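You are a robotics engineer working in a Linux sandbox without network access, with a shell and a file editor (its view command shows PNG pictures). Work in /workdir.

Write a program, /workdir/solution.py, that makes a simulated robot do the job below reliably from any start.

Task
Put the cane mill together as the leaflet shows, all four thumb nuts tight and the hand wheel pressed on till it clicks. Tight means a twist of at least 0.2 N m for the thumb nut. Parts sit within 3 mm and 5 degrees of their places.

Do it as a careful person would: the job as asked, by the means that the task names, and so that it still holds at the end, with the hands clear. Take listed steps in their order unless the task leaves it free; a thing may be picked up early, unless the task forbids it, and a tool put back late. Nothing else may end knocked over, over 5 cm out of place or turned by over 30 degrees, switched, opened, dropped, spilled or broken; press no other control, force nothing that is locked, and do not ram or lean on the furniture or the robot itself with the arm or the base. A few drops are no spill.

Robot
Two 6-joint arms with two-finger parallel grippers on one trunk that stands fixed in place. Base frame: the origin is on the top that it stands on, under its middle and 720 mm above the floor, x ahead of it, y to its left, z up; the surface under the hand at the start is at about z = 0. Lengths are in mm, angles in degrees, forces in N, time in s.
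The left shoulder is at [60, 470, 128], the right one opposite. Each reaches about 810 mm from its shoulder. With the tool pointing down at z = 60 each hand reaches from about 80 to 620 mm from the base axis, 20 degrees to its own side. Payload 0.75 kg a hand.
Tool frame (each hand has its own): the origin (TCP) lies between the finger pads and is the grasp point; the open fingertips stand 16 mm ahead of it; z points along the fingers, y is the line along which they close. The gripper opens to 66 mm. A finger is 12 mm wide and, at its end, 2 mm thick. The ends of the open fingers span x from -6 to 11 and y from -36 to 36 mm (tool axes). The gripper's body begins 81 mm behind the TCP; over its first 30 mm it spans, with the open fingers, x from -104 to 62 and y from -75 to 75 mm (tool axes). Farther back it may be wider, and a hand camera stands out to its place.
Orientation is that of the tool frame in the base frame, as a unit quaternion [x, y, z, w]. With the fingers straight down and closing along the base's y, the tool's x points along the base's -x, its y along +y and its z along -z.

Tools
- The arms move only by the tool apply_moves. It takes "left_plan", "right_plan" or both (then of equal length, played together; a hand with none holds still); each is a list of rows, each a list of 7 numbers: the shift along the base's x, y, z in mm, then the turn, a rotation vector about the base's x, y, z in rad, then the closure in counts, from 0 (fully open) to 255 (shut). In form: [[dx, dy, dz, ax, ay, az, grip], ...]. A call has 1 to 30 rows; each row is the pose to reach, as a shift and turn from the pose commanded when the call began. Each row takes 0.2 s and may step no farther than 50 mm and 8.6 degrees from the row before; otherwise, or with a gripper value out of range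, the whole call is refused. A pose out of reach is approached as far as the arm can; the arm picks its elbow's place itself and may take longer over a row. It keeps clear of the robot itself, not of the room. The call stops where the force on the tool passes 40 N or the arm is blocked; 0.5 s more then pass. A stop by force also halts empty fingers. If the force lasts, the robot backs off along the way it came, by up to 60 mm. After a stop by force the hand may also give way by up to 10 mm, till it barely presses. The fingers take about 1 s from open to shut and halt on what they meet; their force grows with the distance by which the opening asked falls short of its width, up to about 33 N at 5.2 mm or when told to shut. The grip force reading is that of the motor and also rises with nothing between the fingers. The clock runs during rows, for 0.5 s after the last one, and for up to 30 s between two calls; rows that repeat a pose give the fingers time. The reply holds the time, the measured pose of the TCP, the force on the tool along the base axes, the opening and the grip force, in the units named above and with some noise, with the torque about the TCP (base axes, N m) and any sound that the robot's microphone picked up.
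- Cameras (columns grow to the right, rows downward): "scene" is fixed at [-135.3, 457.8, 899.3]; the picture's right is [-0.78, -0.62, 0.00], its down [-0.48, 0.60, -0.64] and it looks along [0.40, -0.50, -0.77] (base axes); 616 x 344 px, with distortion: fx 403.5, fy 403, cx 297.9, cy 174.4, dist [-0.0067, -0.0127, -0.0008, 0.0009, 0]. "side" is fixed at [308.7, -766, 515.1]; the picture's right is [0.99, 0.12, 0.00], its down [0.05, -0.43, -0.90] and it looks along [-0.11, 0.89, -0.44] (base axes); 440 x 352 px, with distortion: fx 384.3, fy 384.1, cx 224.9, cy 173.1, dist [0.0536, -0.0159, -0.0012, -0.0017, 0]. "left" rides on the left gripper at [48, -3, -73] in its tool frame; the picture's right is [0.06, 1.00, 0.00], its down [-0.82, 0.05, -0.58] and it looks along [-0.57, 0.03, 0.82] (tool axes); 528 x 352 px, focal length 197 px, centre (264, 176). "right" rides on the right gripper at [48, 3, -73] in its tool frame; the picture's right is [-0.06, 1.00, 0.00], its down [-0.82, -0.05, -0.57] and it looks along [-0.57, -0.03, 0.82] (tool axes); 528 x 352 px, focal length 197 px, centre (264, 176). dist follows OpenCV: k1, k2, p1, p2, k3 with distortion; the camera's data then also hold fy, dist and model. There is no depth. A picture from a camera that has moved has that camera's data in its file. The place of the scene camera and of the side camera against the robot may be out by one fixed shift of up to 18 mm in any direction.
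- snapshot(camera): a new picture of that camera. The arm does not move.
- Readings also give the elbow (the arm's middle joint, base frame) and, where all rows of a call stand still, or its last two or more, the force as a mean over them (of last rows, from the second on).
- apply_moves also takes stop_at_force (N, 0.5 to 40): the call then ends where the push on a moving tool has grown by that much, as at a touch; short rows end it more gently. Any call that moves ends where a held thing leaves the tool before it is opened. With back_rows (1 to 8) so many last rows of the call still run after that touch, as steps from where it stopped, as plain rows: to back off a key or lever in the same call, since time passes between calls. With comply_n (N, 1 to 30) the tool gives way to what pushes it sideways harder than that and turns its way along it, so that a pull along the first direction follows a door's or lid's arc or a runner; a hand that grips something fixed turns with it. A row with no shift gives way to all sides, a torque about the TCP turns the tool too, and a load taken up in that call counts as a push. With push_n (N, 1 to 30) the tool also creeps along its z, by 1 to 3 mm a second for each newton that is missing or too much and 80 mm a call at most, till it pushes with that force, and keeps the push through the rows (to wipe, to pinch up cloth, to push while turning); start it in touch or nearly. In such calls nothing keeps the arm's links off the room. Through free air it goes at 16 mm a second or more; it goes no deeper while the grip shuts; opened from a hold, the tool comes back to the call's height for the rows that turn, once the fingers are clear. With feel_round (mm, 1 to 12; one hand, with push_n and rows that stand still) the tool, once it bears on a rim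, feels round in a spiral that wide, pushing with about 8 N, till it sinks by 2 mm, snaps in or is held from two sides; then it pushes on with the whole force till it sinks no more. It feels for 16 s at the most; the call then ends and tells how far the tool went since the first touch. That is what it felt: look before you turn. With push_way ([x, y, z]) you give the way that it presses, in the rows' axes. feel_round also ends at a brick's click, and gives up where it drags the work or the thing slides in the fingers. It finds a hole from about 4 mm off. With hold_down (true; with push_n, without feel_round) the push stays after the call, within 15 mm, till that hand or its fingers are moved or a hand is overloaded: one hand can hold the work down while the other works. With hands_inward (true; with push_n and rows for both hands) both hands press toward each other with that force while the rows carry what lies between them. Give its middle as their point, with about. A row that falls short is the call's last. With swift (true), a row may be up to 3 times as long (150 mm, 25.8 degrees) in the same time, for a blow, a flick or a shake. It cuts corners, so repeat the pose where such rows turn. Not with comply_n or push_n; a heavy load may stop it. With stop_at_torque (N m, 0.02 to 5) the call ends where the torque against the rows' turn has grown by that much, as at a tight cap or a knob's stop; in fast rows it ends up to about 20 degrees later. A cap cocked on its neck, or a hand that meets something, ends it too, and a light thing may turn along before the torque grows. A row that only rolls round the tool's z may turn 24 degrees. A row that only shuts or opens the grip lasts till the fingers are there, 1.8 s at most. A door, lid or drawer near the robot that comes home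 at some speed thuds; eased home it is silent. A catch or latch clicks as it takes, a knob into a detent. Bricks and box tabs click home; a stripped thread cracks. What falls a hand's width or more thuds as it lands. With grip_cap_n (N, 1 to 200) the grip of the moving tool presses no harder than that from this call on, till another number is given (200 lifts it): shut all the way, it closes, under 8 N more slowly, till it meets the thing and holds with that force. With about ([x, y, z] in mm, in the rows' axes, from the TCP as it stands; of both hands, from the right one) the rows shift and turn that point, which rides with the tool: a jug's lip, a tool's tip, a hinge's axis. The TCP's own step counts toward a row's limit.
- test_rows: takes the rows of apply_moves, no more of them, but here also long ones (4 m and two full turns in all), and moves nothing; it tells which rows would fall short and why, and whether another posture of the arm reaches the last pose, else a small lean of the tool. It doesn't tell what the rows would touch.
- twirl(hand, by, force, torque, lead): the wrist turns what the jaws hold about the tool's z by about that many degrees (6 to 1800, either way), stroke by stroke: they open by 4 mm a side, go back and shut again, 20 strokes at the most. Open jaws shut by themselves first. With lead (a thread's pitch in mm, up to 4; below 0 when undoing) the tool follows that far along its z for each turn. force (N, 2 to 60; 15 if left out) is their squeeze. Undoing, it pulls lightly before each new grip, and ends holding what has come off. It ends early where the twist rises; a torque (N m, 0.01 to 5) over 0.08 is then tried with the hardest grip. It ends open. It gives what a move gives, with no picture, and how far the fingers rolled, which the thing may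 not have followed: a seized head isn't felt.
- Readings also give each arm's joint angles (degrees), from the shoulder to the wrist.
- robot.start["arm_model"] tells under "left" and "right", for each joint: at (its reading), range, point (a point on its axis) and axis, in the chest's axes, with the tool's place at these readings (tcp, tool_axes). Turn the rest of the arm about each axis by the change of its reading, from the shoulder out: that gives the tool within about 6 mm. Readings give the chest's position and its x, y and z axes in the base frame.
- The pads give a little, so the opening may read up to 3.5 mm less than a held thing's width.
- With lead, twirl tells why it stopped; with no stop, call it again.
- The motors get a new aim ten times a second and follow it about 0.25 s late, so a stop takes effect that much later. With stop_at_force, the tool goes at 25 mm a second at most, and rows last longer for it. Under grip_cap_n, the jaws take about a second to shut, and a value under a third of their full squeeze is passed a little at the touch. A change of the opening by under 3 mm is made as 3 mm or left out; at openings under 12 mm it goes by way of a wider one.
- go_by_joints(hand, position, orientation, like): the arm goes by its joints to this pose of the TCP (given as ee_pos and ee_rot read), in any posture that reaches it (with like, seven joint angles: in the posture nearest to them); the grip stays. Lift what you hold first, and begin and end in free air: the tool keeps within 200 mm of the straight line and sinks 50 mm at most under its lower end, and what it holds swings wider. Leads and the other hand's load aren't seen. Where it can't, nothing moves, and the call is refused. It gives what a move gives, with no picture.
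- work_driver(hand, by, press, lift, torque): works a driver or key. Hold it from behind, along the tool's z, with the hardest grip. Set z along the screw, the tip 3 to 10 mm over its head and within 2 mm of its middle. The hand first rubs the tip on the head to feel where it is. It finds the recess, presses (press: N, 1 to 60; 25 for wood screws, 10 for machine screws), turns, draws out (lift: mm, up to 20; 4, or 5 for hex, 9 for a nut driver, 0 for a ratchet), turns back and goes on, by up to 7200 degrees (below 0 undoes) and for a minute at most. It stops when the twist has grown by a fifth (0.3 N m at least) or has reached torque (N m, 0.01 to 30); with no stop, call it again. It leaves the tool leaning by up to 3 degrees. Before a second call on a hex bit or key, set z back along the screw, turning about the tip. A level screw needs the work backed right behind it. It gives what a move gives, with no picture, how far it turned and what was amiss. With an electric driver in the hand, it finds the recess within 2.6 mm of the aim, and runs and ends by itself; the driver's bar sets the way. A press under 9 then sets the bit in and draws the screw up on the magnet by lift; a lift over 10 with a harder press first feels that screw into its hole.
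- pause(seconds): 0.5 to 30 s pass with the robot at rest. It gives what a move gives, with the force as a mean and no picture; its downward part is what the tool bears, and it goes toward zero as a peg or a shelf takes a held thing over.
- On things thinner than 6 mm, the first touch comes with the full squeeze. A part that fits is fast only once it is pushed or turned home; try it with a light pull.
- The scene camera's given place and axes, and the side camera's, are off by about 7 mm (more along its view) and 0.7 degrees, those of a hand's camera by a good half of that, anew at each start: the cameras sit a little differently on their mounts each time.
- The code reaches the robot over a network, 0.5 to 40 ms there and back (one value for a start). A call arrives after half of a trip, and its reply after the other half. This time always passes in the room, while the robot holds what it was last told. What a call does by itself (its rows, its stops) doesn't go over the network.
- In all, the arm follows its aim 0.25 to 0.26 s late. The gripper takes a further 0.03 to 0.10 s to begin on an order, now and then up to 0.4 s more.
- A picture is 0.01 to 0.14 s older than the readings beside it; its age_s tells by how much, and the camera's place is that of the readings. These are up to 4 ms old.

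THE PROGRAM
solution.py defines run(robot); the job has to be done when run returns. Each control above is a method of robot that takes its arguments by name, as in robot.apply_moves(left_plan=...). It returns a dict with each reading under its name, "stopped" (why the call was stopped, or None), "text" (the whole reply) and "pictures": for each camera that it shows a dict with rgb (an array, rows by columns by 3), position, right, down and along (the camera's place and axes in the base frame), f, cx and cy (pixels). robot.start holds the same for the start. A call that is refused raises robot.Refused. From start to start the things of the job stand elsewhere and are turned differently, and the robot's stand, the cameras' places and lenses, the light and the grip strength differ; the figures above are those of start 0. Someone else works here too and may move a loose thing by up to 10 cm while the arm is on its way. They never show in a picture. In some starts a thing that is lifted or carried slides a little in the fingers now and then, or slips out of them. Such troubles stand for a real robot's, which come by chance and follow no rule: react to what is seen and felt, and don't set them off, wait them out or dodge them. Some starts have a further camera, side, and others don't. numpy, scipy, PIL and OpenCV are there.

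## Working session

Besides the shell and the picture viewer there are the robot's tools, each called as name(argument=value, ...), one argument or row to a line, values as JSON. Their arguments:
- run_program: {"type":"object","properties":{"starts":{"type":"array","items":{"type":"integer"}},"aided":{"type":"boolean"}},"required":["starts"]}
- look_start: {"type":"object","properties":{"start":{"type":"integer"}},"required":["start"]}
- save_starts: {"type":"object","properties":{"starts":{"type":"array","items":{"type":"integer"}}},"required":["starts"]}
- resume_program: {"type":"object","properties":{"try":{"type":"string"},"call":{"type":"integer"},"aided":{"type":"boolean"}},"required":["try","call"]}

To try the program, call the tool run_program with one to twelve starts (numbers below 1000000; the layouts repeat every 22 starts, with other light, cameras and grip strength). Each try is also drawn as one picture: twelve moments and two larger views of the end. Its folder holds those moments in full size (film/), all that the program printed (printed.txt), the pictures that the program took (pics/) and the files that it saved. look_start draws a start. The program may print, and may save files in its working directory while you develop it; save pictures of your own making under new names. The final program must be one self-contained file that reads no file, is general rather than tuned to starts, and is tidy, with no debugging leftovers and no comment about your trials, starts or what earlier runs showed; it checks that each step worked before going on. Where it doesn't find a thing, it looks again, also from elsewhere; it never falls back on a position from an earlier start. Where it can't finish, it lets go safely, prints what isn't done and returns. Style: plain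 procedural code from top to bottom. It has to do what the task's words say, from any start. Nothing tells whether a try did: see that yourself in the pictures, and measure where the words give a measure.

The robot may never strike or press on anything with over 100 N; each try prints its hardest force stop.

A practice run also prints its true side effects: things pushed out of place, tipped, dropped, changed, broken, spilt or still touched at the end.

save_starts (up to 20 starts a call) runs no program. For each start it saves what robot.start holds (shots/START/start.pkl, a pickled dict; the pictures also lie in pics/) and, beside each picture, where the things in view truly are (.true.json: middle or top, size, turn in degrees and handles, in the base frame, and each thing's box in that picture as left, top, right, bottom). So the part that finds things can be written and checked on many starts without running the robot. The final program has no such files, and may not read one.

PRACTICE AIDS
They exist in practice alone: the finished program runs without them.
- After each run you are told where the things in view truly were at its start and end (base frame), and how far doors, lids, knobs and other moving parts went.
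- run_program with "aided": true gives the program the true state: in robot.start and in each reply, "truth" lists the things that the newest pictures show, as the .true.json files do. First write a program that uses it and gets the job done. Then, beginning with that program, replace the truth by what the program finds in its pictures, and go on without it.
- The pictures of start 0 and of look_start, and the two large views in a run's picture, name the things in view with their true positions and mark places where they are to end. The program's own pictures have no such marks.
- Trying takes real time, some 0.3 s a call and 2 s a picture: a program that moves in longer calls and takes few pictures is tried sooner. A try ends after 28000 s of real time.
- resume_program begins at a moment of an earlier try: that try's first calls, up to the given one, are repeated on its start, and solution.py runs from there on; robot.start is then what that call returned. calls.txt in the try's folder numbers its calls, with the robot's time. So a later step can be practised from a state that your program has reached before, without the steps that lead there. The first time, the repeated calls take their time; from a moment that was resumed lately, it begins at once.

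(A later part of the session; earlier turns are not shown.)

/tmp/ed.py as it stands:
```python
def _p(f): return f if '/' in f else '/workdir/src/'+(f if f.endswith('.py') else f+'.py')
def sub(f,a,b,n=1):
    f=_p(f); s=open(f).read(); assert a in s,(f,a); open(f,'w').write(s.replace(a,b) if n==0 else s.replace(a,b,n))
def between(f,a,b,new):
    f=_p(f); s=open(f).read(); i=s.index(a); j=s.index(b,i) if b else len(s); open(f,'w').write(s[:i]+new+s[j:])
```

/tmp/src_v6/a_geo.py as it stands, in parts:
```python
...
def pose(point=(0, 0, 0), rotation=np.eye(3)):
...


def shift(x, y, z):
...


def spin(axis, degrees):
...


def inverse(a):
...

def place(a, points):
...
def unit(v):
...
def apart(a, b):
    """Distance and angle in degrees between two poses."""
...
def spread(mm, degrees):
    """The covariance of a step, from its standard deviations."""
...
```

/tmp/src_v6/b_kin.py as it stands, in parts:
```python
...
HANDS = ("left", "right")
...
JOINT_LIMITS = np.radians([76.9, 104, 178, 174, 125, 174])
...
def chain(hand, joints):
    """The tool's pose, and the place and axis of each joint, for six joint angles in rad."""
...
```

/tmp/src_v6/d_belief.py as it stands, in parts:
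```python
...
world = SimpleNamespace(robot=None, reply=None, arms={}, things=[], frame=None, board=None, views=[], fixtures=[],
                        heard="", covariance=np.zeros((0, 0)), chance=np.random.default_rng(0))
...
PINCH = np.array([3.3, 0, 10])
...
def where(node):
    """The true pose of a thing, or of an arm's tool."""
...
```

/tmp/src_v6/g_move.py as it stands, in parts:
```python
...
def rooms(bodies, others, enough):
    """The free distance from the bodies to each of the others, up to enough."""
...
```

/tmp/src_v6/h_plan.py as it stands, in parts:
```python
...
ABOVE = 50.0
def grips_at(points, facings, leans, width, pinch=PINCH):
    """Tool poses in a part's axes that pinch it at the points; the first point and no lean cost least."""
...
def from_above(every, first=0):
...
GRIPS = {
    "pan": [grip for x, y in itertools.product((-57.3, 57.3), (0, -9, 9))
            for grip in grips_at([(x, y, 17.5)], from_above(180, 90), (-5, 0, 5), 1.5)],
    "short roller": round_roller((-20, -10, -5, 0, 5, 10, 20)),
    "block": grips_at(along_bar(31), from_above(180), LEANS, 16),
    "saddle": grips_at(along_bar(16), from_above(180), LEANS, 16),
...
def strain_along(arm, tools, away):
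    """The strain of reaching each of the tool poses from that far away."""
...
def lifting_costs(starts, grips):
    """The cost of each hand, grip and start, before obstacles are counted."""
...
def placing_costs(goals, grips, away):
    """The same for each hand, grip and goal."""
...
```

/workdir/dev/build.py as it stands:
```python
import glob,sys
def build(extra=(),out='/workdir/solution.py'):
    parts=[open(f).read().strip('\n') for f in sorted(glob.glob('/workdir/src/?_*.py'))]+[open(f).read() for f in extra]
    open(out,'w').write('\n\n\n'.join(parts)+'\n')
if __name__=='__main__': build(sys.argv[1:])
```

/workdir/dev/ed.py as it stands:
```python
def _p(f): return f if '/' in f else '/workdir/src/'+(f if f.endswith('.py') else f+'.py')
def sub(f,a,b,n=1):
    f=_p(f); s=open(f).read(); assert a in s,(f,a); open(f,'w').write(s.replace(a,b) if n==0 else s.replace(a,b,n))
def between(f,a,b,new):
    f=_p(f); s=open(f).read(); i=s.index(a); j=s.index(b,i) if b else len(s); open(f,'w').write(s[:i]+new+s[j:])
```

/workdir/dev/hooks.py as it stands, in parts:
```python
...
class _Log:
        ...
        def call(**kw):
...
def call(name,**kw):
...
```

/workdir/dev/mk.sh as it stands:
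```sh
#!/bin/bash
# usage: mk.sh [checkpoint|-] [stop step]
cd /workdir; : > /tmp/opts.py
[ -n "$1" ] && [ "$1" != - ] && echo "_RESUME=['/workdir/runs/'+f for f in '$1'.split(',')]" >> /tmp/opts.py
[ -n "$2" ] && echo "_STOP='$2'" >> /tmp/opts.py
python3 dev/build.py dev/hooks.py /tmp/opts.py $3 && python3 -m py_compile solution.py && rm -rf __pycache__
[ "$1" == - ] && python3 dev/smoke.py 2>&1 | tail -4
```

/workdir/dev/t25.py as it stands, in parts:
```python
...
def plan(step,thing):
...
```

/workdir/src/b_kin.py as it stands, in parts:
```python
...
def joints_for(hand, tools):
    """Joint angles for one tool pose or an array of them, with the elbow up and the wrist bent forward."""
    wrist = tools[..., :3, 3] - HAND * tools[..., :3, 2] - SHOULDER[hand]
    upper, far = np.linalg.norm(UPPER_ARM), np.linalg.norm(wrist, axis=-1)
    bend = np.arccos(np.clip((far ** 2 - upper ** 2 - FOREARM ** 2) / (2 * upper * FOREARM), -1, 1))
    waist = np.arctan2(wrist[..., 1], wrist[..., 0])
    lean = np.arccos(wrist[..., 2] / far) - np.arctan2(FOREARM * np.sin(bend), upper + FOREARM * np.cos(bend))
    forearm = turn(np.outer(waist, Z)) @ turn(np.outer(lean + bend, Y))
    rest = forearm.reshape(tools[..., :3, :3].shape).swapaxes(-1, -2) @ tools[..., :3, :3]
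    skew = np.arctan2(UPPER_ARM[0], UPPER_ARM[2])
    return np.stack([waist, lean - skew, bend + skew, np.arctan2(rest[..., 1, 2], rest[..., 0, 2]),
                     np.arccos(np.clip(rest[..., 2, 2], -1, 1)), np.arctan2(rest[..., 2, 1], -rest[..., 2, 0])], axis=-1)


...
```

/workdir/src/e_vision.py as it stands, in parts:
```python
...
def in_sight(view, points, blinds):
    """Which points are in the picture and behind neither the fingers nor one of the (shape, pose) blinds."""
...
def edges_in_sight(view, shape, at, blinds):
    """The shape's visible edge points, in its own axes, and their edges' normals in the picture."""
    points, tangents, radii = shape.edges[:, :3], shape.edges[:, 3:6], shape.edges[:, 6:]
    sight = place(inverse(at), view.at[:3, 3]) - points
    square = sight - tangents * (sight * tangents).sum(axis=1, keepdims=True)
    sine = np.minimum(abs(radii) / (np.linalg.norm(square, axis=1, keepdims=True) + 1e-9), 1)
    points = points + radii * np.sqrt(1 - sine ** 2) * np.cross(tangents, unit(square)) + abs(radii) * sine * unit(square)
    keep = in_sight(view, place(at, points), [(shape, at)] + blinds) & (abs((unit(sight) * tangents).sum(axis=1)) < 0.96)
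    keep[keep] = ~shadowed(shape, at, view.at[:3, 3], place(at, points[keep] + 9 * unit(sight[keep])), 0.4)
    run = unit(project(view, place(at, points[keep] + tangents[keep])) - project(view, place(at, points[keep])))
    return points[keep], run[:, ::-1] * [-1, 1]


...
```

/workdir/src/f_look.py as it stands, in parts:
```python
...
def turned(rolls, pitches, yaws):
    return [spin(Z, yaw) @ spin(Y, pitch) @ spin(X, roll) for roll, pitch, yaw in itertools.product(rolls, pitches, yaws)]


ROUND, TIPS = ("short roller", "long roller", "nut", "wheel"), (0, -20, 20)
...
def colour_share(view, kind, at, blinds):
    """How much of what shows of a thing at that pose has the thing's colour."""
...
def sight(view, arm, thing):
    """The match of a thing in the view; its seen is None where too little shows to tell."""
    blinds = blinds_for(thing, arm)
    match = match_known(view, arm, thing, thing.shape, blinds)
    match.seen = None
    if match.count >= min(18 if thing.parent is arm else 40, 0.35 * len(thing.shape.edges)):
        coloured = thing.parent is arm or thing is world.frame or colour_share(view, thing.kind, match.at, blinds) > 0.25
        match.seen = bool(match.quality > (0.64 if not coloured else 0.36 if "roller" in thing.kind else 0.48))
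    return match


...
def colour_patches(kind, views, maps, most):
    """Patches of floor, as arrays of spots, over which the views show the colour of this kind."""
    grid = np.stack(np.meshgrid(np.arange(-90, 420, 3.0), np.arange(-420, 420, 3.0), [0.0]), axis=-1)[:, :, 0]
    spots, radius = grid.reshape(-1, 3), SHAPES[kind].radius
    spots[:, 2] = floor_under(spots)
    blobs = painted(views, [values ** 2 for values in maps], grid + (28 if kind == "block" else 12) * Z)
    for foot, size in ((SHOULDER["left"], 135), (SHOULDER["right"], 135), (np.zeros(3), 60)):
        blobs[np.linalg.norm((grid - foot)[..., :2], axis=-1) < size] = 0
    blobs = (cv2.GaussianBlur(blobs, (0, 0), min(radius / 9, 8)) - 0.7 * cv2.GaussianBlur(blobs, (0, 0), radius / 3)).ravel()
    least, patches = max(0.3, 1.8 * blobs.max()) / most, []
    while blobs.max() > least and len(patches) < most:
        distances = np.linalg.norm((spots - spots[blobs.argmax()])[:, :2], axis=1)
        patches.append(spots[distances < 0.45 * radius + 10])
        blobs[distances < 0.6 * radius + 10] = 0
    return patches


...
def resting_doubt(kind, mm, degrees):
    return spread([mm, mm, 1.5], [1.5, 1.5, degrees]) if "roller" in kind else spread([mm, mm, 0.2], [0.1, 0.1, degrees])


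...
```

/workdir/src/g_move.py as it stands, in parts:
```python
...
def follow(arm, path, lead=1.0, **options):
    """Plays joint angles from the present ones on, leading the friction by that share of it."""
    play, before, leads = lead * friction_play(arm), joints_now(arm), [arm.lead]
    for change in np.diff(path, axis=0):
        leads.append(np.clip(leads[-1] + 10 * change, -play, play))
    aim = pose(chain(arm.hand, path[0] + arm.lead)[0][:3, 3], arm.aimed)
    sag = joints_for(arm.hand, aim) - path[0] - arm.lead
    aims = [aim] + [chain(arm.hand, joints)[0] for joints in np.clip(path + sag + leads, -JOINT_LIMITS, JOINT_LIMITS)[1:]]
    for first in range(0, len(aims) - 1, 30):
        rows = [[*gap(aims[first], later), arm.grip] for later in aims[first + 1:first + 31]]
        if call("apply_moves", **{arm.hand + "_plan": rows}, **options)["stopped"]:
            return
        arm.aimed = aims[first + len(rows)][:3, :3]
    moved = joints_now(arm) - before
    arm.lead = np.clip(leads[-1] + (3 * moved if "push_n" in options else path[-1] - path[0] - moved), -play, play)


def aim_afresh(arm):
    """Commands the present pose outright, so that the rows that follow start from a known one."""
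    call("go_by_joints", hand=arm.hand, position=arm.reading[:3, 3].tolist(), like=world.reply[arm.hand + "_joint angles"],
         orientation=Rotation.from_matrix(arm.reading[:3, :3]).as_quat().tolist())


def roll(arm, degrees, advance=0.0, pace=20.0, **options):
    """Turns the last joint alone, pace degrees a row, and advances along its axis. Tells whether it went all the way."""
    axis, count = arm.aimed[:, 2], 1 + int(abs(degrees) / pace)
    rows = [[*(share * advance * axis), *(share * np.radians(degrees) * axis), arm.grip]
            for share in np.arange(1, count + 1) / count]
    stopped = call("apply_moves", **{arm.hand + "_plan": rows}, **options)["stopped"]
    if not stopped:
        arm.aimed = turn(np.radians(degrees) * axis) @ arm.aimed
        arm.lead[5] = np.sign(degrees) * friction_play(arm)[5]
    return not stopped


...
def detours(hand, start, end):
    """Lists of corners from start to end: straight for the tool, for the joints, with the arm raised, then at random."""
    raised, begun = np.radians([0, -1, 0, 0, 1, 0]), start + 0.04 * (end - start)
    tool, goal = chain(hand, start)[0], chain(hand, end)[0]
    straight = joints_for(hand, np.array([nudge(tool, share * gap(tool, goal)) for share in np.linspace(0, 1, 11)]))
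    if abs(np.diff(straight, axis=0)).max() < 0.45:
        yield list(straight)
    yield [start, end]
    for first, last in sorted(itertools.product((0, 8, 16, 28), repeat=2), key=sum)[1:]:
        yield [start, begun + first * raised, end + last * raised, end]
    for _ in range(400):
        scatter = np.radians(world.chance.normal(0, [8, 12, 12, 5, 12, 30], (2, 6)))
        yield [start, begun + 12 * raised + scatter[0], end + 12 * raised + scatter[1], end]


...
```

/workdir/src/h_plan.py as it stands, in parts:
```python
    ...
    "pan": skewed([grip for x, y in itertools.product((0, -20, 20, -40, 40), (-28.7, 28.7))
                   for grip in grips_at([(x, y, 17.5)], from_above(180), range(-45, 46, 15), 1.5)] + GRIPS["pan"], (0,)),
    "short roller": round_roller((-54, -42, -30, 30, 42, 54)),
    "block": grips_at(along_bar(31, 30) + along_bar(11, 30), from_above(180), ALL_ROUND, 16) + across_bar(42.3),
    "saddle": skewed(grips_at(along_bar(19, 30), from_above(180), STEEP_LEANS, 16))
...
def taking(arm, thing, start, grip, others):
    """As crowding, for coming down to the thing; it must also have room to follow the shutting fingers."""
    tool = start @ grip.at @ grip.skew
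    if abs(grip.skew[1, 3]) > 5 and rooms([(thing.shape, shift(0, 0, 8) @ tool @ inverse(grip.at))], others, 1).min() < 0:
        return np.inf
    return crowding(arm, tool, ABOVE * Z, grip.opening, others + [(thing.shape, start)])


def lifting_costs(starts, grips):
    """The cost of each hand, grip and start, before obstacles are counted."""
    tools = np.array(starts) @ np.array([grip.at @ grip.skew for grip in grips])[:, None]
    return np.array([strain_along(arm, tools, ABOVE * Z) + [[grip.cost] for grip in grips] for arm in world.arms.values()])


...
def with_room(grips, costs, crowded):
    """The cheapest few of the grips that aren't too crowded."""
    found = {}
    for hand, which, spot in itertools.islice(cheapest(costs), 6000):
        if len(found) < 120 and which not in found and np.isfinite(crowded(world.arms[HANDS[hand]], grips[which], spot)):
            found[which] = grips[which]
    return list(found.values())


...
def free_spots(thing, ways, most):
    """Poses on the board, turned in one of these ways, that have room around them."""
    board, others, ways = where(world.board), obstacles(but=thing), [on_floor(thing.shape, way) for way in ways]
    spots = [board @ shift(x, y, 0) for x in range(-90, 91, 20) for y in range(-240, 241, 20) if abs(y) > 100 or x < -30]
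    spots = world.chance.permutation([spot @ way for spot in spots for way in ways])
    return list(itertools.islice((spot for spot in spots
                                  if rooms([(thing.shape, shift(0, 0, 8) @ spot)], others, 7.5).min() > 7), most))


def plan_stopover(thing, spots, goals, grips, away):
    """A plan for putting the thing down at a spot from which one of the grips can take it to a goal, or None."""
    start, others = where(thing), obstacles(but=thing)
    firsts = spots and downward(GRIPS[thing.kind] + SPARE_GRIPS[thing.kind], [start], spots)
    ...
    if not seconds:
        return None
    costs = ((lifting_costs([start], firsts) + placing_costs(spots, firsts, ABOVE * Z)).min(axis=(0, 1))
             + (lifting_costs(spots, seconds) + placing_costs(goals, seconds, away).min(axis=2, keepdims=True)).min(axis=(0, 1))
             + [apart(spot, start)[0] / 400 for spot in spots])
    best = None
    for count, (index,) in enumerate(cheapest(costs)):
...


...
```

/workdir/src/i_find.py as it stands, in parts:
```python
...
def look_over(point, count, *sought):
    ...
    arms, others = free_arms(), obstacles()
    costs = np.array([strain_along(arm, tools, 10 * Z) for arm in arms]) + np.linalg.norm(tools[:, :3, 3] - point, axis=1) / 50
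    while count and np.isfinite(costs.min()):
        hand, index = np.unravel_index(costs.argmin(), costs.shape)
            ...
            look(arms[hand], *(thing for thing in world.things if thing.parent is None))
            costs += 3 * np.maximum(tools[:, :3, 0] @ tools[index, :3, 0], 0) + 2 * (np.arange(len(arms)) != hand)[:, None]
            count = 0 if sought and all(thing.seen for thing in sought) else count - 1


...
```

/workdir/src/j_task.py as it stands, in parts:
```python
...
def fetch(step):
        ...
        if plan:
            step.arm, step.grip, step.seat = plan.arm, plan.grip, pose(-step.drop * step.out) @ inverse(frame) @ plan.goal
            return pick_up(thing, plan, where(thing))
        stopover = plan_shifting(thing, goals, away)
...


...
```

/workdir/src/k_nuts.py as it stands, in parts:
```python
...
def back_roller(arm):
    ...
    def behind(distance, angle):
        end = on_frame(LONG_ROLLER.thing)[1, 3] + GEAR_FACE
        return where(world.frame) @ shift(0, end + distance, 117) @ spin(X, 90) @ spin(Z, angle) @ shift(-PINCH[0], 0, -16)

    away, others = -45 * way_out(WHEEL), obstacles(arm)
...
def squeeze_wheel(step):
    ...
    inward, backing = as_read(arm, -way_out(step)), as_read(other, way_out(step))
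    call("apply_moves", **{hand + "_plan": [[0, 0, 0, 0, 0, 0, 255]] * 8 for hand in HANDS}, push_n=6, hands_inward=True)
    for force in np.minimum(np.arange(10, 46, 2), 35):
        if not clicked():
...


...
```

```bash
cd /workdir/dev; python3 - <<'E'
from ed import *
sub('b_kin',"""    return np.stack([waist, lean - skew, bend + skew, np.arctan2(rest[..., 1, 2], rest[..., 0, 2]),
                     np.arccos(np.clip(rest[..., 2, 2], -1, 1)), np.arctan2(rest[..., 2, 1], -rest[..., 2, 0])], axis=-1)
""","""    roll, pitch = np.arctan2(rest[..., 1, 2], rest[..., 0, 2]), np.arccos(np.clip(rest[..., 2, 2], -1, 1))
    spindle = np.arctan2(rest[..., 2, 1], -rest[..., 2, 0])
    return np.stack([waist, lean - skew, bend + skew, roll, pitch, spindle], axis=-1)
""")
sub('e_vision',"""    points = points + radii * np.sqrt(1 - sine ** 2) * np.cross(tangents, unit(square)) + abs(radii) * sine * unit(square)
    keep = in_sight(view, place(at, points), [(shape, at)] + blinds) & (abs((unit(sight) * tangents).sum(axis=1)) < 0.96)
""","""    toward, end_on = unit(square), abs((unit(sight) * tangents).sum(axis=1)) >= 0.96
    points = points + radii * np.sqrt(1 - sine ** 2) * np.cross(tangents, toward) + abs(radii) * sine * toward
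    keep = in_sight(view, place(at, points), [(shape, at)] + blinds) & ~end_on
""")
sub('f_look',"""    return [spin(Z, yaw) @ spin(Y, pitch) @ spin(X, roll) for roll, pitch, yaw in itertools.product(rolls, pitches, yaws)]
""","""    return [spin(Z, yaw) @ spin(Y, pitch) @ spin(X, roll)
            for roll, pitch, yaw in itertools.product(rolls, pitches, yaws)]
""")
sub('f_look',"""        coloured = thing.parent is arm or thing is world.frame or colour_share(view, thing.kind, match.at, blinds) > 0.25
""","""        coloured = (thing.parent is arm or thing is world.frame
                    or colour_share(view, thing.kind, match.at, blinds) > 0.25)
""")
sub('f_look',"""    blobs = (cv2.GaussianBlur(blobs, (0, 0), min(radius / 9, 8)) - 0.7 * cv2.GaussianBlur(blobs, (0, 0), radius / 3)).ravel()
""","""    middles, surrounds = [cv2.GaussianBlur(blobs, (0, 0), size) for size in (min(radius / 9, 8), radius / 3)]
    blobs = (middles - 0.7 * surrounds).ravel()
""")
sub('f_look',"""    return spread([mm, mm, 1.5], [1.5, 1.5, degrees]) if "roller" in kind else spread([mm, mm, 0.2], [0.1, 0.1, degrees])
""","""    height, tilt = (1.5, 1.5) if "roller" in kind else (0.2, 0.1)
    return spread([mm, mm, height], [tilt, tilt, degrees])
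""")
sub('g_move',"""    aims = [aim] + [chain(arm.hand, joints)[0] for joints in np.clip(path + sag + leads, -JOINT_LIMITS, JOINT_LIMITS)[1:]]
""","""    led = np.clip(path + sag + leads, -JOINT_LIMITS, JOINT_LIMITS)
    aims = [aim] + [chain(arm.hand, joints)[0] for joints in led[1:]]
""")
sub('g_move',"""    call("go_by_joints", hand=arm.hand, position=arm.reading[:3, 3].tolist(), like=world.reply[arm.hand + "_joint angles"],
         orientation=Rotation.from_matrix(arm.reading[:3, :3]).as_quat().tolist())
""","""    call("go_by_joints", hand=arm.hand, position=arm.reading[:3, 3].tolist(),
         orientation=Rotation.from_matrix(arm.reading[:3, :3]).as_quat().tolist(),
         like=world.reply[arm.hand + "_joint angles"])
""")
sub('g_move','''"""Turns the last joint alone, pace degrees a row, and advances along its axis. Tells whether it went all the way."""''','''"""Turns the last joint alone, pace degrees a row, and advances along its axis. Tells whether it got there."""''')
sub('g_move','''"""Lists of corners from start to end: straight for the tool, for the joints, with the arm raised, then at random."""''','''"""Lists of corners from start to end: straight for the tool, for the joints, raised, then at random."""''')
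sub('h_plan',"""                   for grip in grips_at([(x, y, 17.5)], from_above(180), range(-45, 46, 15), 1.5)] + GRIPS["pan"], (0,)),
""","""                   for grip in grips_at([(x, y, 17.5)], from_above(180), range(-45, 46, 15), 1.5)]
                  + GRIPS["pan"], (0,)),
""")
sub('h_plan',"""    if abs(grip.skew[1, 3]) > 5 and rooms([(thing.shape, shift(0, 0, 8) @ tool @ inverse(grip.at))], others, 1).min() < 0:
""","""    dragged = shift(0, 0, 8) @ tool @ inverse(grip.at)
    if abs(grip.skew[1, 3]) > 5 and rooms([(thing.shape, dragged)], others, 1).min() < 0:
""")
sub('h_plan',"""    return np.array([strain_along(arm, tools, ABOVE * Z) + [[grip.cost] for grip in grips] for arm in world.arms.values()])
""","""    strains = np.array([strain_along(arm, tools, ABOVE * Z) for arm in world.arms.values()])
    return strains + [[grip.cost] for grip in grips]
""")
sub('h_plan',"""        if len(found) < 120 and which not in found and np.isfinite(crowded(world.arms[HANDS[hand]], grips[which], spot)):
            found[which] = grips[which]
""","""        arm, grip = world.arms[HANDS[hand]], grips[which]
        if len(found) < 120 and which not in found and np.isfinite(crowded(arm, grip, spot)):
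            found[which] = grip
""")
sub('h_plan',"""    spots = [board @ shift(x, y, 0) for x in range(-90, 91, 20) for y in range(-240, 241, 20) if abs(y) > 100 or x < -30]
""","""    spots = [board @ shift(x, y, 0) for x in range(-90, 91, 20) for y in range(-240, 241, 20)
             if abs(y) > 100 or x < -30]
""")
sub('h_plan',"""    costs = ((lifting_costs([start], firsts) + placing_costs(spots, firsts, ABOVE * Z)).min(axis=(0, 1))
             + (lifting_costs(spots, seconds) + placing_costs(goals, seconds, away).min(axis=2, keepdims=True)).min(axis=(0, 1))
             + [apart(spot, start)[0] / 400 for spot in spots])
""","""    thither = lifting_costs([start], firsts) + placing_costs(spots, firsts, ABOVE * Z)
    onward = lifting_costs(spots, seconds) + placing_costs(goals, seconds, away).min(axis=2, keepdims=True)
    costs = thither.min(axis=(0, 1)) + onward.min(axis=(0, 1)) + [apart(spot, start)[0] / 400 for spot in spots]
""")
sub('i_find',"""    costs = np.array([strain_along(arm, tools, 10 * Z) for arm in arms]) + np.linalg.norm(tools[:, :3, 3] - point, axis=1) / 50
""","""    distances = np.linalg.norm(tools[:, :3, 3] - point, axis=1)
    costs = np.array([strain_along(arm, tools, 10 * Z) for arm in arms]) + distances / 50
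""")
sub('i_find',"""            costs += 3 * np.maximum(tools[:, :3, 0] @ tools[index, :3, 0], 0) + 2 * (np.arange(len(arms)) != hand)[:, None]
""","""            alike = np.maximum(tools[:, :3, 0] @ tools[index, :3, 0], 0)
            costs += 3 * alike + 2 * (np.arange(len(arms)) != hand)[:, None]
""")
sub('j_task',"""            step.arm, step.grip, step.seat = plan.arm, plan.grip, pose(-step.drop * step.out) @ inverse(frame) @ plan.goal
""","""            step.arm, step.grip = plan.arm, plan.grip
            step.seat = pose(-step.drop * step.out) @ inverse(frame) @ plan.goal
""")
sub('k_nuts',"""        return where(world.frame) @ shift(0, end + distance, 117) @ spin(X, 90) @ spin(Z, angle) @ shift(-PINCH[0], 0, -16)
""","""        tips = where(world.frame) @ shift(0, end + distance, 117) @ spin(X, 90) @ spin(Z, angle)
        return tips @ shift(-PINCH[0], 0, -16)
""")
sub('k_nuts',"""    call("apply_moves", **{hand + "_plan": [[0, 0, 0, 0, 0, 0, 255]] * 8 for hand in HANDS}, push_n=6, hands_inward=True)
""","""    still = [[0, 0, 0, 0, 0, 0, 255]] * 8
    call("apply_moves", left_plan=still, right_plan=still, push_n=6, hands_inward=True)
""")
E
cd ..; grep -c '.\{121,\}' src/*.py | grep -v ':0'; dev/mk.sh -; cat dev/smoke.py
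```

```text
undefined: set()
smoke ok []
# runs solution.py against an ideal robot until the second snapshot; checks names too
import pickle,runpy,os,copy,numpy as np,ast,builtins,tempfile
from scipy.spatial.transform import Rotation as R
src=open('/workdir/solution.py').read(); tree=ast.parse(src)
defined=set(dir(builtins))
for n in ast.walk(tree):
    if isinstance(n,(ast.FunctionDef,ast.ClassDef)): defined.add(n.name)
    elif isinstance(n,ast.arg): defined.add(n.arg)
    elif isinstance(n,ast.Name) and isinstance(n.ctx,ast.Store): defined.add(n.id)
    elif isinstance(n,ast.alias): defined.add((n.asname or n.name).split('.')[0])
    elif isinstance(n,ast.ExceptHandler) and n.name: defined.add(n.name)
print('undefined:',{n.id for n in ast.walk(tree) if isinstance(n,ast.Name) and n.id not in defined}-{'_RESUME'})
os.chdir(tempfile.mkdtemp())
class Robot:
    class Refused(Exception): pass
    start=pickle.load(open('/workdir/shots/1/start.pkl','rb')); now=dict(start,text='',stopped=None); shots=0
    def apply_moves(s,**k):
        s.now=dict(s.now)
        for h in('left','right'):
            if h+'_plan' in k:
                r=np.array(k[h+'_plan'][-1],float); s.now[h+'_ee_pos']=np.array(s.now[h+'_ee_pos'])+r[:3]
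                s.now[h+'_ee_rot']=(R.from_rotvec(r[3:6])*R.from_quat(s.now[h+'_ee_rot'])).as_quat()
        return s.now
    def go_by_joints(s,**k): return s.now
    def snapshot(s,camera):
        s.shots+=1
        if s.shots>1: raise SystemExit
        return s.start
try: runpy.run_path('/workdir/solution.py')['run'](Robot())
except SystemExit: pass
print('smoke ok',[l.strip()[:200] for l in open('trace.txt') if 'ERROR' in l] if os.path.exists('trace.txt') else '')
```

run_program(
  starts=[79,80,82,83,84,85,88,89,90,91],
)

```text
start 79: the program ran to its end; ended at 1532 s after 1151 calls; force stops 0; side effects: none; picture: runs/049_start79/film.png
truly, at the start (base frame, mm): cane mill frame middle [275.0, -17.0, 93.0], turned -86.0 degrees; short roller middle [104.0, 198.0, 35.0], turned 4.0 degrees; long roller middle [178.0, 202.0, 35.0], turned 4.0 degrees; juice pan middle [293.0, 144.0, 24.0], turned -86.0 degrees; nylon block middle [289.0, 274.0, 33.0], turned -86.0 degrees; brass saddle middle [316.0, -167.0, 24.0], turned -86.0 degrees; nylon block middle [293.0, 220.0, 33.0], turned -86.0 degrees; brass saddle middle [181.0, -177.0, 24.0], turned -86.0 degrees; mill cover middle [326.0, -269.0, 23.0], turned -86.0 degrees; thumb nut middle [127.0, 62.0, 20.0], turned -86.0 degrees; thumb nut middle [131.0, 2.0, 20.0], turned -86.0 degrees; thumb nut middle [135.0, -58.0, 20.0], turned -86.0 degrees; thumb nut middle [140.0, -117.0, 20.0], turned -86.0 degrees; hand wheel middle [184.0, -281.0, 41.0], turned -86.0 degrees; cane mill leaflet middle [487.0, 44.0, 333.0], turned -90.0 degrees; cane mill board middle [230.0, -21.0, 12.0], turned -86.0 degrees
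truly, at the end (base frame, mm): cane mill frame middle [275.0, -17.0, 93.0], turned -86.0 degrees; short roller middle [274.0, -11.0, 86.0], turned 4.0 degrees; long roller middle [275.0, -26.0, 128.0], turned 4.0 degrees; juice pan middle [275.0, -18.0, 44.0], turned -86.0 degrees; nylon block middle [272.0, 23.0, 108.0], turned -86.0 degrees; brass saddle middle [271.0, 22.0, 141.0], turned -86.0 degrees; nylon block middle [277.0, -58.0, 108.0], turned 94.0 degrees; brass saddle middle [277.0, -58.0, 141.0], turned 94.0 degrees; mill cover middle [276.0, -16.0, 164.0], turned -86.0 degrees; thumb nut middle [245.0, 21.0, 165.0], turned -71.0 degrees; thumb nut middle [299.0, 24.0, 165.0], turned 16.0 degrees; thumb nut middle [250.0, -59.0, 165.0], turned -138.0 degrees; thumb nut middle [304.0, -55.0, 165.0], turned 51.0 degrees; hand wheel middle [281.0, -106.0, 127.0], turned 4.0 degrees; cane mill board middle [230.0, -21.0, 12.0], turned -86.0 degrees; cane mill leaflet middle [487.0, 44.0, 333.0], turned -90.0 degrees
The mill is put together.

start 80: the program ran to its end; ended at 1539 s after 1166 calls; force stops 0; side effects: none; picture: runs/049_start80/film.png
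truly, at the start (base frame, mm): cane mill frame middle [272.0, 26.0, 93.0], turned -87.0 degrees; short roller middle [105.0, 245.0, 35.0], turned 3.0 degrees; long roller middle [179.0, 247.0, 35.0], turned 3.0 degrees; juice pan middle [293.0, 187.0, 24.0], turned -87.0 degrees; nylon block middle [291.0, 317.0, 33.0], turned -87.0 degrees; brass saddle middle [310.0, -124.0, 24.0], turned -87.0 degrees; nylon block middle [294.0, 263.0, 33.0], turned -87.0 degrees; brass saddle middle [175.0, -131.0, 24.0], turned -87.0 degrees; mill cover middle [318.0, -227.0, 23.0], turned -87.0 degrees; thumb nut middle [125.0, 108.0, 20.0], turned -87.0 degrees; thumb nut middle [128.0, 49.0, 20.0], turned -87.0 degrees; thumb nut middle [131.0, -11.0, 20.0], turned -87.0 degrees; thumb nut middle [134.0, -71.0, 20.0], turned -87.0 degrees; hand wheel middle [175.0, -236.0, 41.0], turned -87.0 degrees; cane mill leaflet middle [499.0, 39.0, 333.0], turned -90.0 degrees; cane mill board middle [227.0, 24.0, 12.0], turned -87.0 degrees
truly, at the end (base frame, mm): cane mill frame middle [271.0, 27.0, 93.0], turned -87.0 degrees; short roller middle [271.0, 31.0, 86.0], turned 3.0 degrees; long roller middle [272.0, 18.0, 128.0], turned 2.0 degrees; juice pan middle [272.0, 28.0, 44.0], turned -88.0 degrees; nylon block middle [270.0, 67.0, 108.0], turned -87.0 degrees; brass saddle middle [270.0, 66.0, 141.0], turned 93.0 degrees; nylon block middle [274.0, -13.0, 108.0], turned -87.0 degrees; brass saddle middle [273.0, -13.0, 141.0], turned 93.0 degrees; mill cover middle [272.0, 28.0, 164.0], turned -87.0 degrees; thumb nut middle [242.0, 65.0, 165.0], turned -109.0 degrees; thumb nut middle [296.0, 68.0, 165.0], turned 33.0 degrees; thumb nut middle [247.0, -15.0,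 165.0], turned -134.0 degrees; thumb nut middle [300.0, -12.0, 165.0], turned -164.0 degrees; hand wheel middle [276.0, -62.0, 127.0], turned 3.0 degrees; cane mill board middle [227.0, 24.0, 12.0], turned -87.0 degrees
The mill is put together.

start 82: the program ran to its end; ended at 1515 s after 1112 calls; force stops 0; side effects: none; picture: runs/049_start82/film.png
truly, at the start (base frame, mm): cane mill frame middle [252.0, 26.0, 93.0], turned -92.0 degrees; short roller middle [103.0, 257.0, 35.0], turned -2.0 degrees; long roller middle [177.0, 254.0, 35.0], turned -2.0 degrees; juice pan middle [286.0, 186.0, 24.0], turned -92.0 degrees; nylon block middle [294.0, 315.0, 33.0], turned -92.0 degrees; brass saddle middle [277.0, -126.0, 24.0], turned -92.0 degrees; nylon block middle [293.0, 260.0, 33.0], turned -92.0 degrees; brass saddle middle [143.0, -123.0, 24.0], turned -92.0 degrees; mill cover middle [278.0, -229.0, 23.0], turned -92.0 degrees; thumb nut middle [112.0, 120.0, 20.0], turned -92.0 degrees; thumb nut middle [110.0, 60.0, 20.0], turned -92.0 degrees; thumb nut middle [109.0, 0.0, 20.0], turned -92.0 degrees; thumb nut middle [107.0, -60.0, 20.0], turned -92.0 degrees; hand wheel middle [135.0, -227.0, 41.0], turned -92.0 degrees; cane mill leaflet middle [493.0, 6.0, 333.0], turned -92.0 degrees; cane mill board middle [207.0, 28.0, 12.0], turned -92.0 degrees
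truly, at the end (base frame, mm): cane mill frame middle [252.0, 27.0, 93.0], turned -92.0 degrees; short roller middle [252.0, 31.0, 86.0], turned -2.0 degrees; long roller middle [252.0, 19.0, 128.0], turned -2.0 degrees; juice pan middle [252.0, 28.0, 44.0], turned -92.0 degrees; nylon block middle [253.0, 67.0, 108.0], turned -92.0 degrees; brass saddle middle [252.0, 67.0, 141.0], turned 88.0 degrees; nylon block middle [251.0, -13.0, 108.0], turned -92.0 degrees; brass saddle middle [250.0, -14.0, 141.0], turned 88.0 degrees; mill cover middle [251.0, 25.0, 164.0], turned -92.0 degrees; thumb nut middle [226.0, 67.0, 165.0], turned -19.0 degrees; thumb nut middle [280.0, 66.0, 165.0], turned 7.0 degrees; thumb nut middle [224.0, -13.0, 165.0], turned -165.0 degrees; thumb nut middle [277.0, -14.0, 165.0], turned -162.0 degrees; hand wheel middle [251.0, -62.0, 128.0], turned -2.0 degrees; cane mill board middle [207.0, 28.0, 12.0], turned -92.0 degrees
The mill is put together.

start 83: the program ran to its end; ended at 288 s after 188 calls; force stops 0; side effects: none; picture: runs/049_start83/film.png
truly, at the start (base frame, mm): cane mill frame middle [256.0, 47.0, 93.0], turned -90.0 degrees; short roller middle [102.0, 274.0, 35.0], turned 0.0 degrees; long roller middle [176.0, 273.0, 35.0], turned 0.0 degrees; juice pan middle [286.0, 207.0, 24.0], turned -90.0 degrees; nylon block middle [291.0, 337.0, 33.0], turned -90.0 degrees; brass saddle middle [287.0, -105.0, 24.0], turned -90.0 degrees; nylon block middle [291.0, 282.0, 33.0], turned -90.0 degrees; brass saddle middle [152.0, -105.0, 24.0], turned -90.0 degrees; mill cover middle [290.0, -208.0, 23.0], turned -90.0 degrees; thumb nut middle [114.0, 137.0, 20.0], turned -90.0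 degrees; thumb nut middle [114.0, 77.0, 20.0], turned -90.0 degrees; thumb nut middle [114.0, 17.0, 20.0], turned -90.0 degrees; thumb nut middle [115.0, -43.0, 20.0], turned -90.0 degrees; hand wheel middle [147.0, -209.0, 41.0], turned -90.0 degrees
truly, at the end (base frame, mm): cane mill frame middle [256.0, 47.0, 93.0], turned -90.0 degrees; short roller middle [256.0, 54.0, 86.0], turned 0.0 degrees; long roller middle [176.0, 271.0, 35.0], turned 0.0 degrees; juice pan middle [258.0, 49.0, 44.0], turned -90.0 degrees; nylon block middle [291.0, 337.0, 33.0], turned -90.0 degrees; brass saddle middle [287.0, -105.0, 24.0], turned -90.0 degrees; nylon block middle [256.0, 7.0, 108.0], turned -90.0 degrees; brass saddle middle [152.0, -105.0, 24.0], turned -90.0 degrees; mill cover middle [290.0, -208.0, 23.0], turned -90.0 degrees; thumb nut middle [114.0, 137.0, 20.0], turned -90.0 degrees; thumb nut middle [114.0, 77.0, 20.0], turned -90.0 degrees; thumb nut middle [114.0, 17.0, 20.0], turned -90.0 degrees; thumb nut middle [114.0, -43.0, 20.0], turned -90.0 degrees; hand wheel middle [147.0, -209.0, 41.0], turned -90.0 degrees; cane mill board middle [211.0, 47.0, 12.0], turned -90.0 degrees
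Not done: right block, left block, long roller, left saddle, right saddle, cover, thumb nut 1, thumb nut 2, thumb nut 3, thumb nut 4, hand wheel

start 84: the program ran to its end; ended at 1530 s after 1110 calls; force stops 0; side effects: none; picture: runs/049_start84/film.png
truly, at the start (base frame, mm): cane mill frame middle [269.0, -30.0, 93.0], turned -88.0 degrees; short roller middle [109.0, 193.0, 35.0], turned 1.0 degrees; long roller middle [183.0, 194.0, 35.0], turned 1.0 degrees; juice pan middle [295.0, 131.0, 24.0], turned -88.0 degrees; nylon block middle [296.0, 261.0, 33.0], turned -88.0 degrees; brass saddle middle [303.0, -181.0, 24.0], turned -88.0 degrees; nylon block middle [298.0, 206.0, 33.0], turned -88.0 degrees; brass saddle middle [168.0, -184.0, 24.0], turned -88.0 degrees; mill cover middle [309.0, -284.0, 23.0], turned -88.0 degrees; thumb nut middle [125.0, 56.0, 20.0], turned -88.0 degrees; thumb nut middle [126.0, -4.0, 20.0], turned -88.0 degrees; thumb nut middle [128.0, -63.0, 20.0], turned -88.0 degrees; thumb nut middle [129.0, -123.0, 20.0], turned -88.0 degrees; hand wheel middle [166.0, -289.0, 41.0], turned -88.0 degrees; cane mill leaflet middle [502.0, 15.0, 333.0], turned -87.0 degrees; cane mill board middle [224.0, -31.0, 12.0], turned -88.0 degrees
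truly, at the end (base frame, mm): cane mill frame middle [269.0, -30.0, 93.0], turned -89.0 degrees; short roller middle [269.0, -26.0, 86.0], turned 1.0 degrees; long roller middle [269.0, -38.0, 128.0], turned 2.0 degrees; juice pan middle [270.0, -31.0, 44.0], turned -89.0 degrees; nylon block middle [268.0, 10.0, 108.0], turned -89.0 degrees; brass saddle middle [268.0, 9.0, 141.0], turned -89.0 degrees; nylon block middle [270.0, -70.0, 108.0], turned -89.0 degrees; brass saddle middle [269.0, -71.0, 141.0], turned -89.0 degrees; mill cover middle [269.0, -32.0, 164.0], turned 91.0 degrees; thumb nut middle [241.0, 9.0, 165.0], turned -20.0 degrees; thumb nut middle [295.0, 10.0, 165.0], turned 13.0 degrees; thumb nut middle [243.0, -71.0, 165.0], turned 154.0 degrees; thumb nut middle [297.0, -70.0, 165.0], turned 47.0 degrees; hand wheel middle [270.0, -119.0, 127.0], turned -178.0 degrees; cane mill board middle [224.0, -31.0, 12.0], turned -89.0 degrees
The mill is put together.

start 85: the program ran to its end; ended at 1480 s after 1173 calls; force stops 0; side effects: none; picture: runs/049_start85/film.png
truly, at the start (base frame, mm): cane mill frame middle [255.0, -12.0, 93.0], turned -93.0 degrees; short roller middle [111.0, 222.0, 35.0], turned -3.0 degrees; long roller middle [185.0, 217.0, 35.0], turned -3.0 degrees; juice pan middle [292.0, 146.0, 24.0], turned -93.0 degrees; nylon block middle [303.0, 276.0, 33.0], turned -93.0 degrees; brass saddle middle [277.0, -165.0, 24.0], turned -93.0 degrees; nylon block middle [301.0, 221.0, 33.0], turned -93.0 degrees; brass saddle middle [142.0, -159.0, 24.0], turned -93.0 degrees; mill cover middle [275.0, -268.0, 23.0], turned -93.0 degrees; thumb nut middle [117.0, 85.0, 20.0], turned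 -93.0 degrees; thumb nut middle [114.0, 25.0, 20.0], turned -93.0 degrees; thumb nut middle [111.0, -35.0, 20.0], turned -93.0 degrees; thumb nut middle [108.0, -95.0, 20.0], turned -93.0 degrees; hand wheel middle [132.0, -263.0, 41.0], turned -93.0 degrees; cane mill leaflet middle [511.0, 28.0, 333.0], turned -90.0 degrees; cane mill board middle [210.0, -10.0, 12.0], turned -93.0 degrees
truly, at the end (base frame, mm): cane mill frame middle [254.0, -11.0, 93.0], turned -93.0 degrees; short roller middle [255.0, -6.0, 86.0], turned -3.0 degrees; long roller middle [254.0, -19.0, 128.0], turned -3.0 degrees; juice pan middle [256.0, -10.0, 44.0], turned -93.0 degrees; nylon block middle [257.0, 29.0, 108.0], turned -93.0 degrees; brass saddle middle [256.0, 29.0, 141.0], turned 87.0 degrees; nylon block middle [253.0, -51.0, 108.0], turned 87.0 degrees; brass saddle middle [253.0, -51.0, 141.0], turned -94.0 degrees; mill cover middle [255.0, -13.0, 164.0], turned 87.0 degrees; thumb nut middle [229.0, 30.0, 165.0], turned -64.0 degrees; thumb nut middle [283.0, 27.0, 165.0], turned -100.0 degrees; thumb nut middle [225.0, -50.0, 165.0], turned -162.0 degrees; thumb nut middle [279.0, -53.0, 165.0], turned -151.0 degrees; hand wheel middle [248.0, -100.0, 128.0], turned 177.0 degrees; cane mill board middle [209.0, -9.0, 12.0], turned -93.0 degrees
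The mill is put together.

start 88: the program ran to its end; ended at 1450 s after 1061 calls; force stops 0; side effects: none; picture: runs/049_start88/film.png
truly, at the start (base frame, mm): cane mill frame middle [266.0, -3.0, 93.0], turned -94.0 degrees; short roller middle [127.0, 234.0, 35.0], turned -4.0 degrees; long roller middle [201.0, 227.0, 35.0], turned -4.0 degrees; juice pan middle [307.0, 155.0, 24.0], turned -94.0 degrees; nylon block middle [321.0, 284.0, 33.0], turned -94.0 degrees; brass saddle middle [286.0, -157.0, 24.0], turned -94.0 degrees; nylon block middle [317.0, 229.0, 33.0], turned -94.0 degrees; brass saddle middle [152.0, -148.0, 24.0], turned -94.0 degrees; mill cover middle [283.0, -260.0, 23.0], turned -94.0 degrees; thumb nut middle [131.0, 96.0, 20.0], turned -94.0 degrees; thumb nut middle [127.0, 36.0, 20.0], turned -94.0 degrees; thumb nut middle [123.0, -24.0, 20.0], turned -94.0 degrees; thumb nut middle [119.0, -84.0, 20.0], turned -94.0 degrees; hand wheel middle [140.0, -252.0, 41.0], turned -94.0 degrees; cane mill leaflet middle [497.0, 23.0, 333.0], turned -88.0 degrees; cane mill board middle [222.0, 0.0, 12.0], turned -94.0 degrees
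truly, at the end (base frame, mm): cane mill frame middle [266.0, -3.0, 93.0], turned -94.0 degrees; short roller middle [266.0, 3.0, 86.0], turned -4.0 degrees; long roller middle [265.0, -11.0, 128.0], turned -5.0 degrees; juice pan middle [267.0, -1.0, 44.0], turned -94.0 degrees; nylon block middle [269.0, 38.0, 108.0], turned -95.0 degrees; brass saddle middle [269.0, 37.0, 141.0], turned -94.0 degrees; nylon block middle [262.0, -43.0, 108.0], turned -94.0 degrees; brass saddle middle [262.0, -43.0, 141.0], turned -94.0 degrees; mill cover middle [266.0, -3.0, 164.0], turned 86.0 degrees; thumb nut middle [242.0, 39.0, 165.0], turned -90.0 degrees; thumb nut middle [296.0, 35.0, 165.0], turned 3.0 degrees; thumb nut middle [236.0, -41.0, 165.0], turned -64.0 degrees; thumb nut middle [290.0, -45.0, 165.0], turned 89.0 degrees; hand wheel middle [258.0, -91.0, 129.0], turned 175.0 degrees; cane mill board middle [222.0, 0.0, 12.0], turned -94.0 degrees
The mill is put together.

start 89: the program ran to its end; ended at 1512 s after 1161 calls; force stops 0; side effects: none; picture: runs/049_start89/film.png
truly, at the start (base frame, mm): cane mill frame middle [254.0, -5.0, 93.0], turned -88.0 degrees; short roller middle [92.0, 217.0, 35.0], turned 2.0 degrees; long roller middle [166.0, 218.0, 35.0], turned 2.0 degrees; juice pan middle [279.0, 156.0, 24.0], turned -88.0 degrees; nylon block middle [279.0, 286.0, 33.0], turned -88.0 degrees; brass saddle middle [289.0, -156.0, 24.0], turned -88.0 degrees; nylon block middle [281.0, 231.0, 33.0], turned -88.0 degrees; brass saddle middle [154.0, -160.0, 24.0], turned -88.0 degrees; mill cover middle [295.0, -259.0, 23.0], turned -88.0 degrees; thumb nut middle [109.0, 80.0, 20.0], turned -88.0 degrees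; thumb nut middle [111.0, 20.0, 20.0], turned -88.0 degrees; thumb nut middle [113.0, -39.0, 20.0], turned -88.0 degrees; thumb nut middle [115.0, -99.0, 20.0], turned -88.0 degrees; hand wheel middle [152.0, -265.0, 41.0], turned -88.0 degrees; cane mill leaflet middle [502.0, -3.0, 333.0], turned -93.0 degrees; cane mill board middle [209.0, -6.0, 12.0], turned -88.0 degrees
truly, at the end (base frame, mm): cane mill frame middle [250.0, 9.0, 93.0], turned -92.0 degrees; short roller middle [251.0, 15.0, 86.0], turned -2.0 degrees; long roller middle [250.0, 0.0, 128.0], turned -1.0 degrees; juice pan middle [249.0, 8.0, 44.0], turned -91.0 degrees; nylon block middle [251.0, 49.0, 108.0], turned -92.0 degrees; brass saddle middle [251.0, 49.0, 141.0], turned 88.0 degrees; nylon block middle [249.0, -31.0, 108.0], turned -92.0 degrees; brass saddle middle [249.0, -32.0, 141.0], turned -91.0 degrees; mill cover middle [249.0, 7.0, 164.0], turned -92.0 degrees; thumb nut middle [225.0, 50.0, 165.0], turned -56.0 degrees; thumb nut middle [279.0, 48.0, 165.0], turned 27.0 degrees; thumb nut middle [222.0, -30.0, 165.0], turned -142.0 degrees; thumb nut middle [276.0, -32.0, 165.0], turned 95.0 degrees; hand wheel middle [246.0, -80.0, 129.0], turned 179.0 degrees; cane mill board middle [209.0, -6.0, 12.0], turned -88.0 degrees
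The mill is put together.

start 90: the program ran to its end; ended at 1897 s after 1427 calls; force stops 0; side effects: none; picture: runs/049_start90/film.png
truly, at the start (base frame, mm): cane mill frame middle [265.0, 26.0, 93.0], turned -93.0 degrees; short roller middle [121.0, 260.0, 35.0], turned -3.0 degrees; long roller middle [195.0, 256.0, 35.0], turned -3.0 degrees; juice pan middle [302.0, 185.0, 24.0], turned -93.0 degrees; nylon block middle [313.0, 314.0, 33.0], turned -93.0 degrees; brass saddle middle [287.0, -127.0, 24.0], turned -93.0 degrees; nylon block middle [311.0, 259.0, 33.0], turned -93.0 degrees; brass saddle middle [152.0, -121.0, 24.0], turned -93.0 degrees; mill cover middle [285.0, -230.0, 23.0], turned -93.0 degrees; thumb nut middle [127.0, 123.0, 20.0], turned -93.0 degrees; thumb nut middle [124.0, 63.0, 20.0], turned -93.0 degrees; thumb nut middle [121.0, 3.0, 20.0], turned -93.0 degrees; thumb nut middle [118.0, -57.0, 20.0], turned -93.0 degrees; hand wheel middle [142.0, -225.0, 41.0], turned -93.0 degrees; cane mill leaflet middle [510.0, 26.0, 333.0], turned -90.0 degrees; cane mill board middle [220.0, 28.0, 12.0], turned -93.0 degrees
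truly, at the end (base frame, mm): cane mill frame middle [265.0, 27.0, 93.0], turned -93.0 degrees; short roller middle [265.0, 32.0, 86.0], turned -3.0 degrees; long roller middle [264.0, 21.0, 128.0], turned -3.0 degrees; juice pan middle [265.0, 26.0, 44.0], turned -93.0 degrees; nylon block middle [267.0, 68.0, 108.0], turned -93.0 degrees; brass saddle middle [266.0, 68.0, 141.0], turned -93.0 degrees; nylon block middle [263.0, -12.0, 108.0], turned -93.0 degrees; brass saddle middle [262.0, -13.0, 141.0], turned 87.0 degrees; mill cover middle [265.0, 26.0, 164.0], turned -93.0 degrees; thumb nut middle [240.0, 68.0, 165.0], turned 5.0 degrees; thumb nut middle [294.0, 65.0, 165.0], turned 76.0 degrees; thumb nut middle [236.0, -12.0, 165.0], turned -12.0 degrees; thumb nut middle [290.0, -14.0, 165.0], turned 84.0 degrees; hand wheel middle [261.0, -59.0, 127.0], turned -3.0 degrees; cane mill board middle [220.0, 29.0, 12.0], turned -93.0 degrees
The mill is put together.

start 91: the program ran to its end; ended at 1604 s after 1142 calls; force stops 0; side effects: none; picture: runs/049_start91/film.png
truly, at the start (base frame, mm): cane mill frame middle [260.0, 9.0, 93.0], turned -86.0 degrees; short roller middle [91.0, 225.0, 35.0], turned 4.0 degrees; long roller middle [165.0, 228.0, 35.0], turned 4.0 degrees; juice pan middle [279.0, 170.0, 24.0], turned -86.0 degrees; nylon block middle [275.0, 300.0, 33.0], turned -86.0 degrees; brass saddle middle [300.0, -141.0, 24.0], turned -86.0 degrees; nylon block middle [279.0, 246.0, 33.0], turned -86.0 degrees; brass saddle middle [165.0, -150.0, 24.0], turned -86.0 degrees; mill cover middle [310.0, -244.0, 23.0], turned -86.0 degrees; thumb nut middle [112.0, 89.0, 20.0], turned -86.0 degrees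; thumb nut middle [116.0, 29.0, 20.0], turned -86.0 degrees; thumb nut middle [120.0, -31.0, 20.0], turned -86.0 degrees; thumb nut middle [124.0, -91.0, 20.0], turned -86.0 degrees; hand wheel middle [167.0, -255.0, 41.0], turned -86.0 degrees; cane mill leaflet middle [511.0, 37.0, 333.0], turned -90.0 degrees; cane mill board middle [215.0, 6.0, 12.0], turned -86.0 degrees
truly, at the end (base frame, mm): cane mill frame middle [260.0, 9.0, 93.0], turned -86.0 degrees; short roller middle [259.0, 14.0, 86.0], turned 4.0 degrees; long roller middle [260.0, 1.0, 128.0], turned 4.0 degrees; juice pan middle [259.0, 10.0, 44.0], turned -87.0 degrees; nylon block middle [257.0, 49.0, 108.0], turned 93.0 degrees; brass saddle middle [257.0, 48.0, 141.0], turned -86.0 degrees; nylon block middle [262.0, -30.0, 108.0], turned -86.0 degrees; brass saddle middle [263.0, -31.0, 141.0], turned -86.0 degrees; mill cover middle [259.0, 8.0, 164.0], turned -86.0 degrees; thumb nut middle [230.0, 47.0, 165.0], turned 8.0 degrees; thumb nut middle [284.0, 51.0, 165.0], turned 22.0 degrees; thumb nut middle [235.0, -32.0, 165.0], turned -145.0 degrees; thumb nut middle [289.0, -29.0, 165.0], turned -14.0 degrees; hand wheel middle [267.0, -79.0, 129.0], turned 4.0 degrees; cane mill board middle [215.0, 6.0, 12.0], turned -86.0 degrees
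The mill is put together.
```

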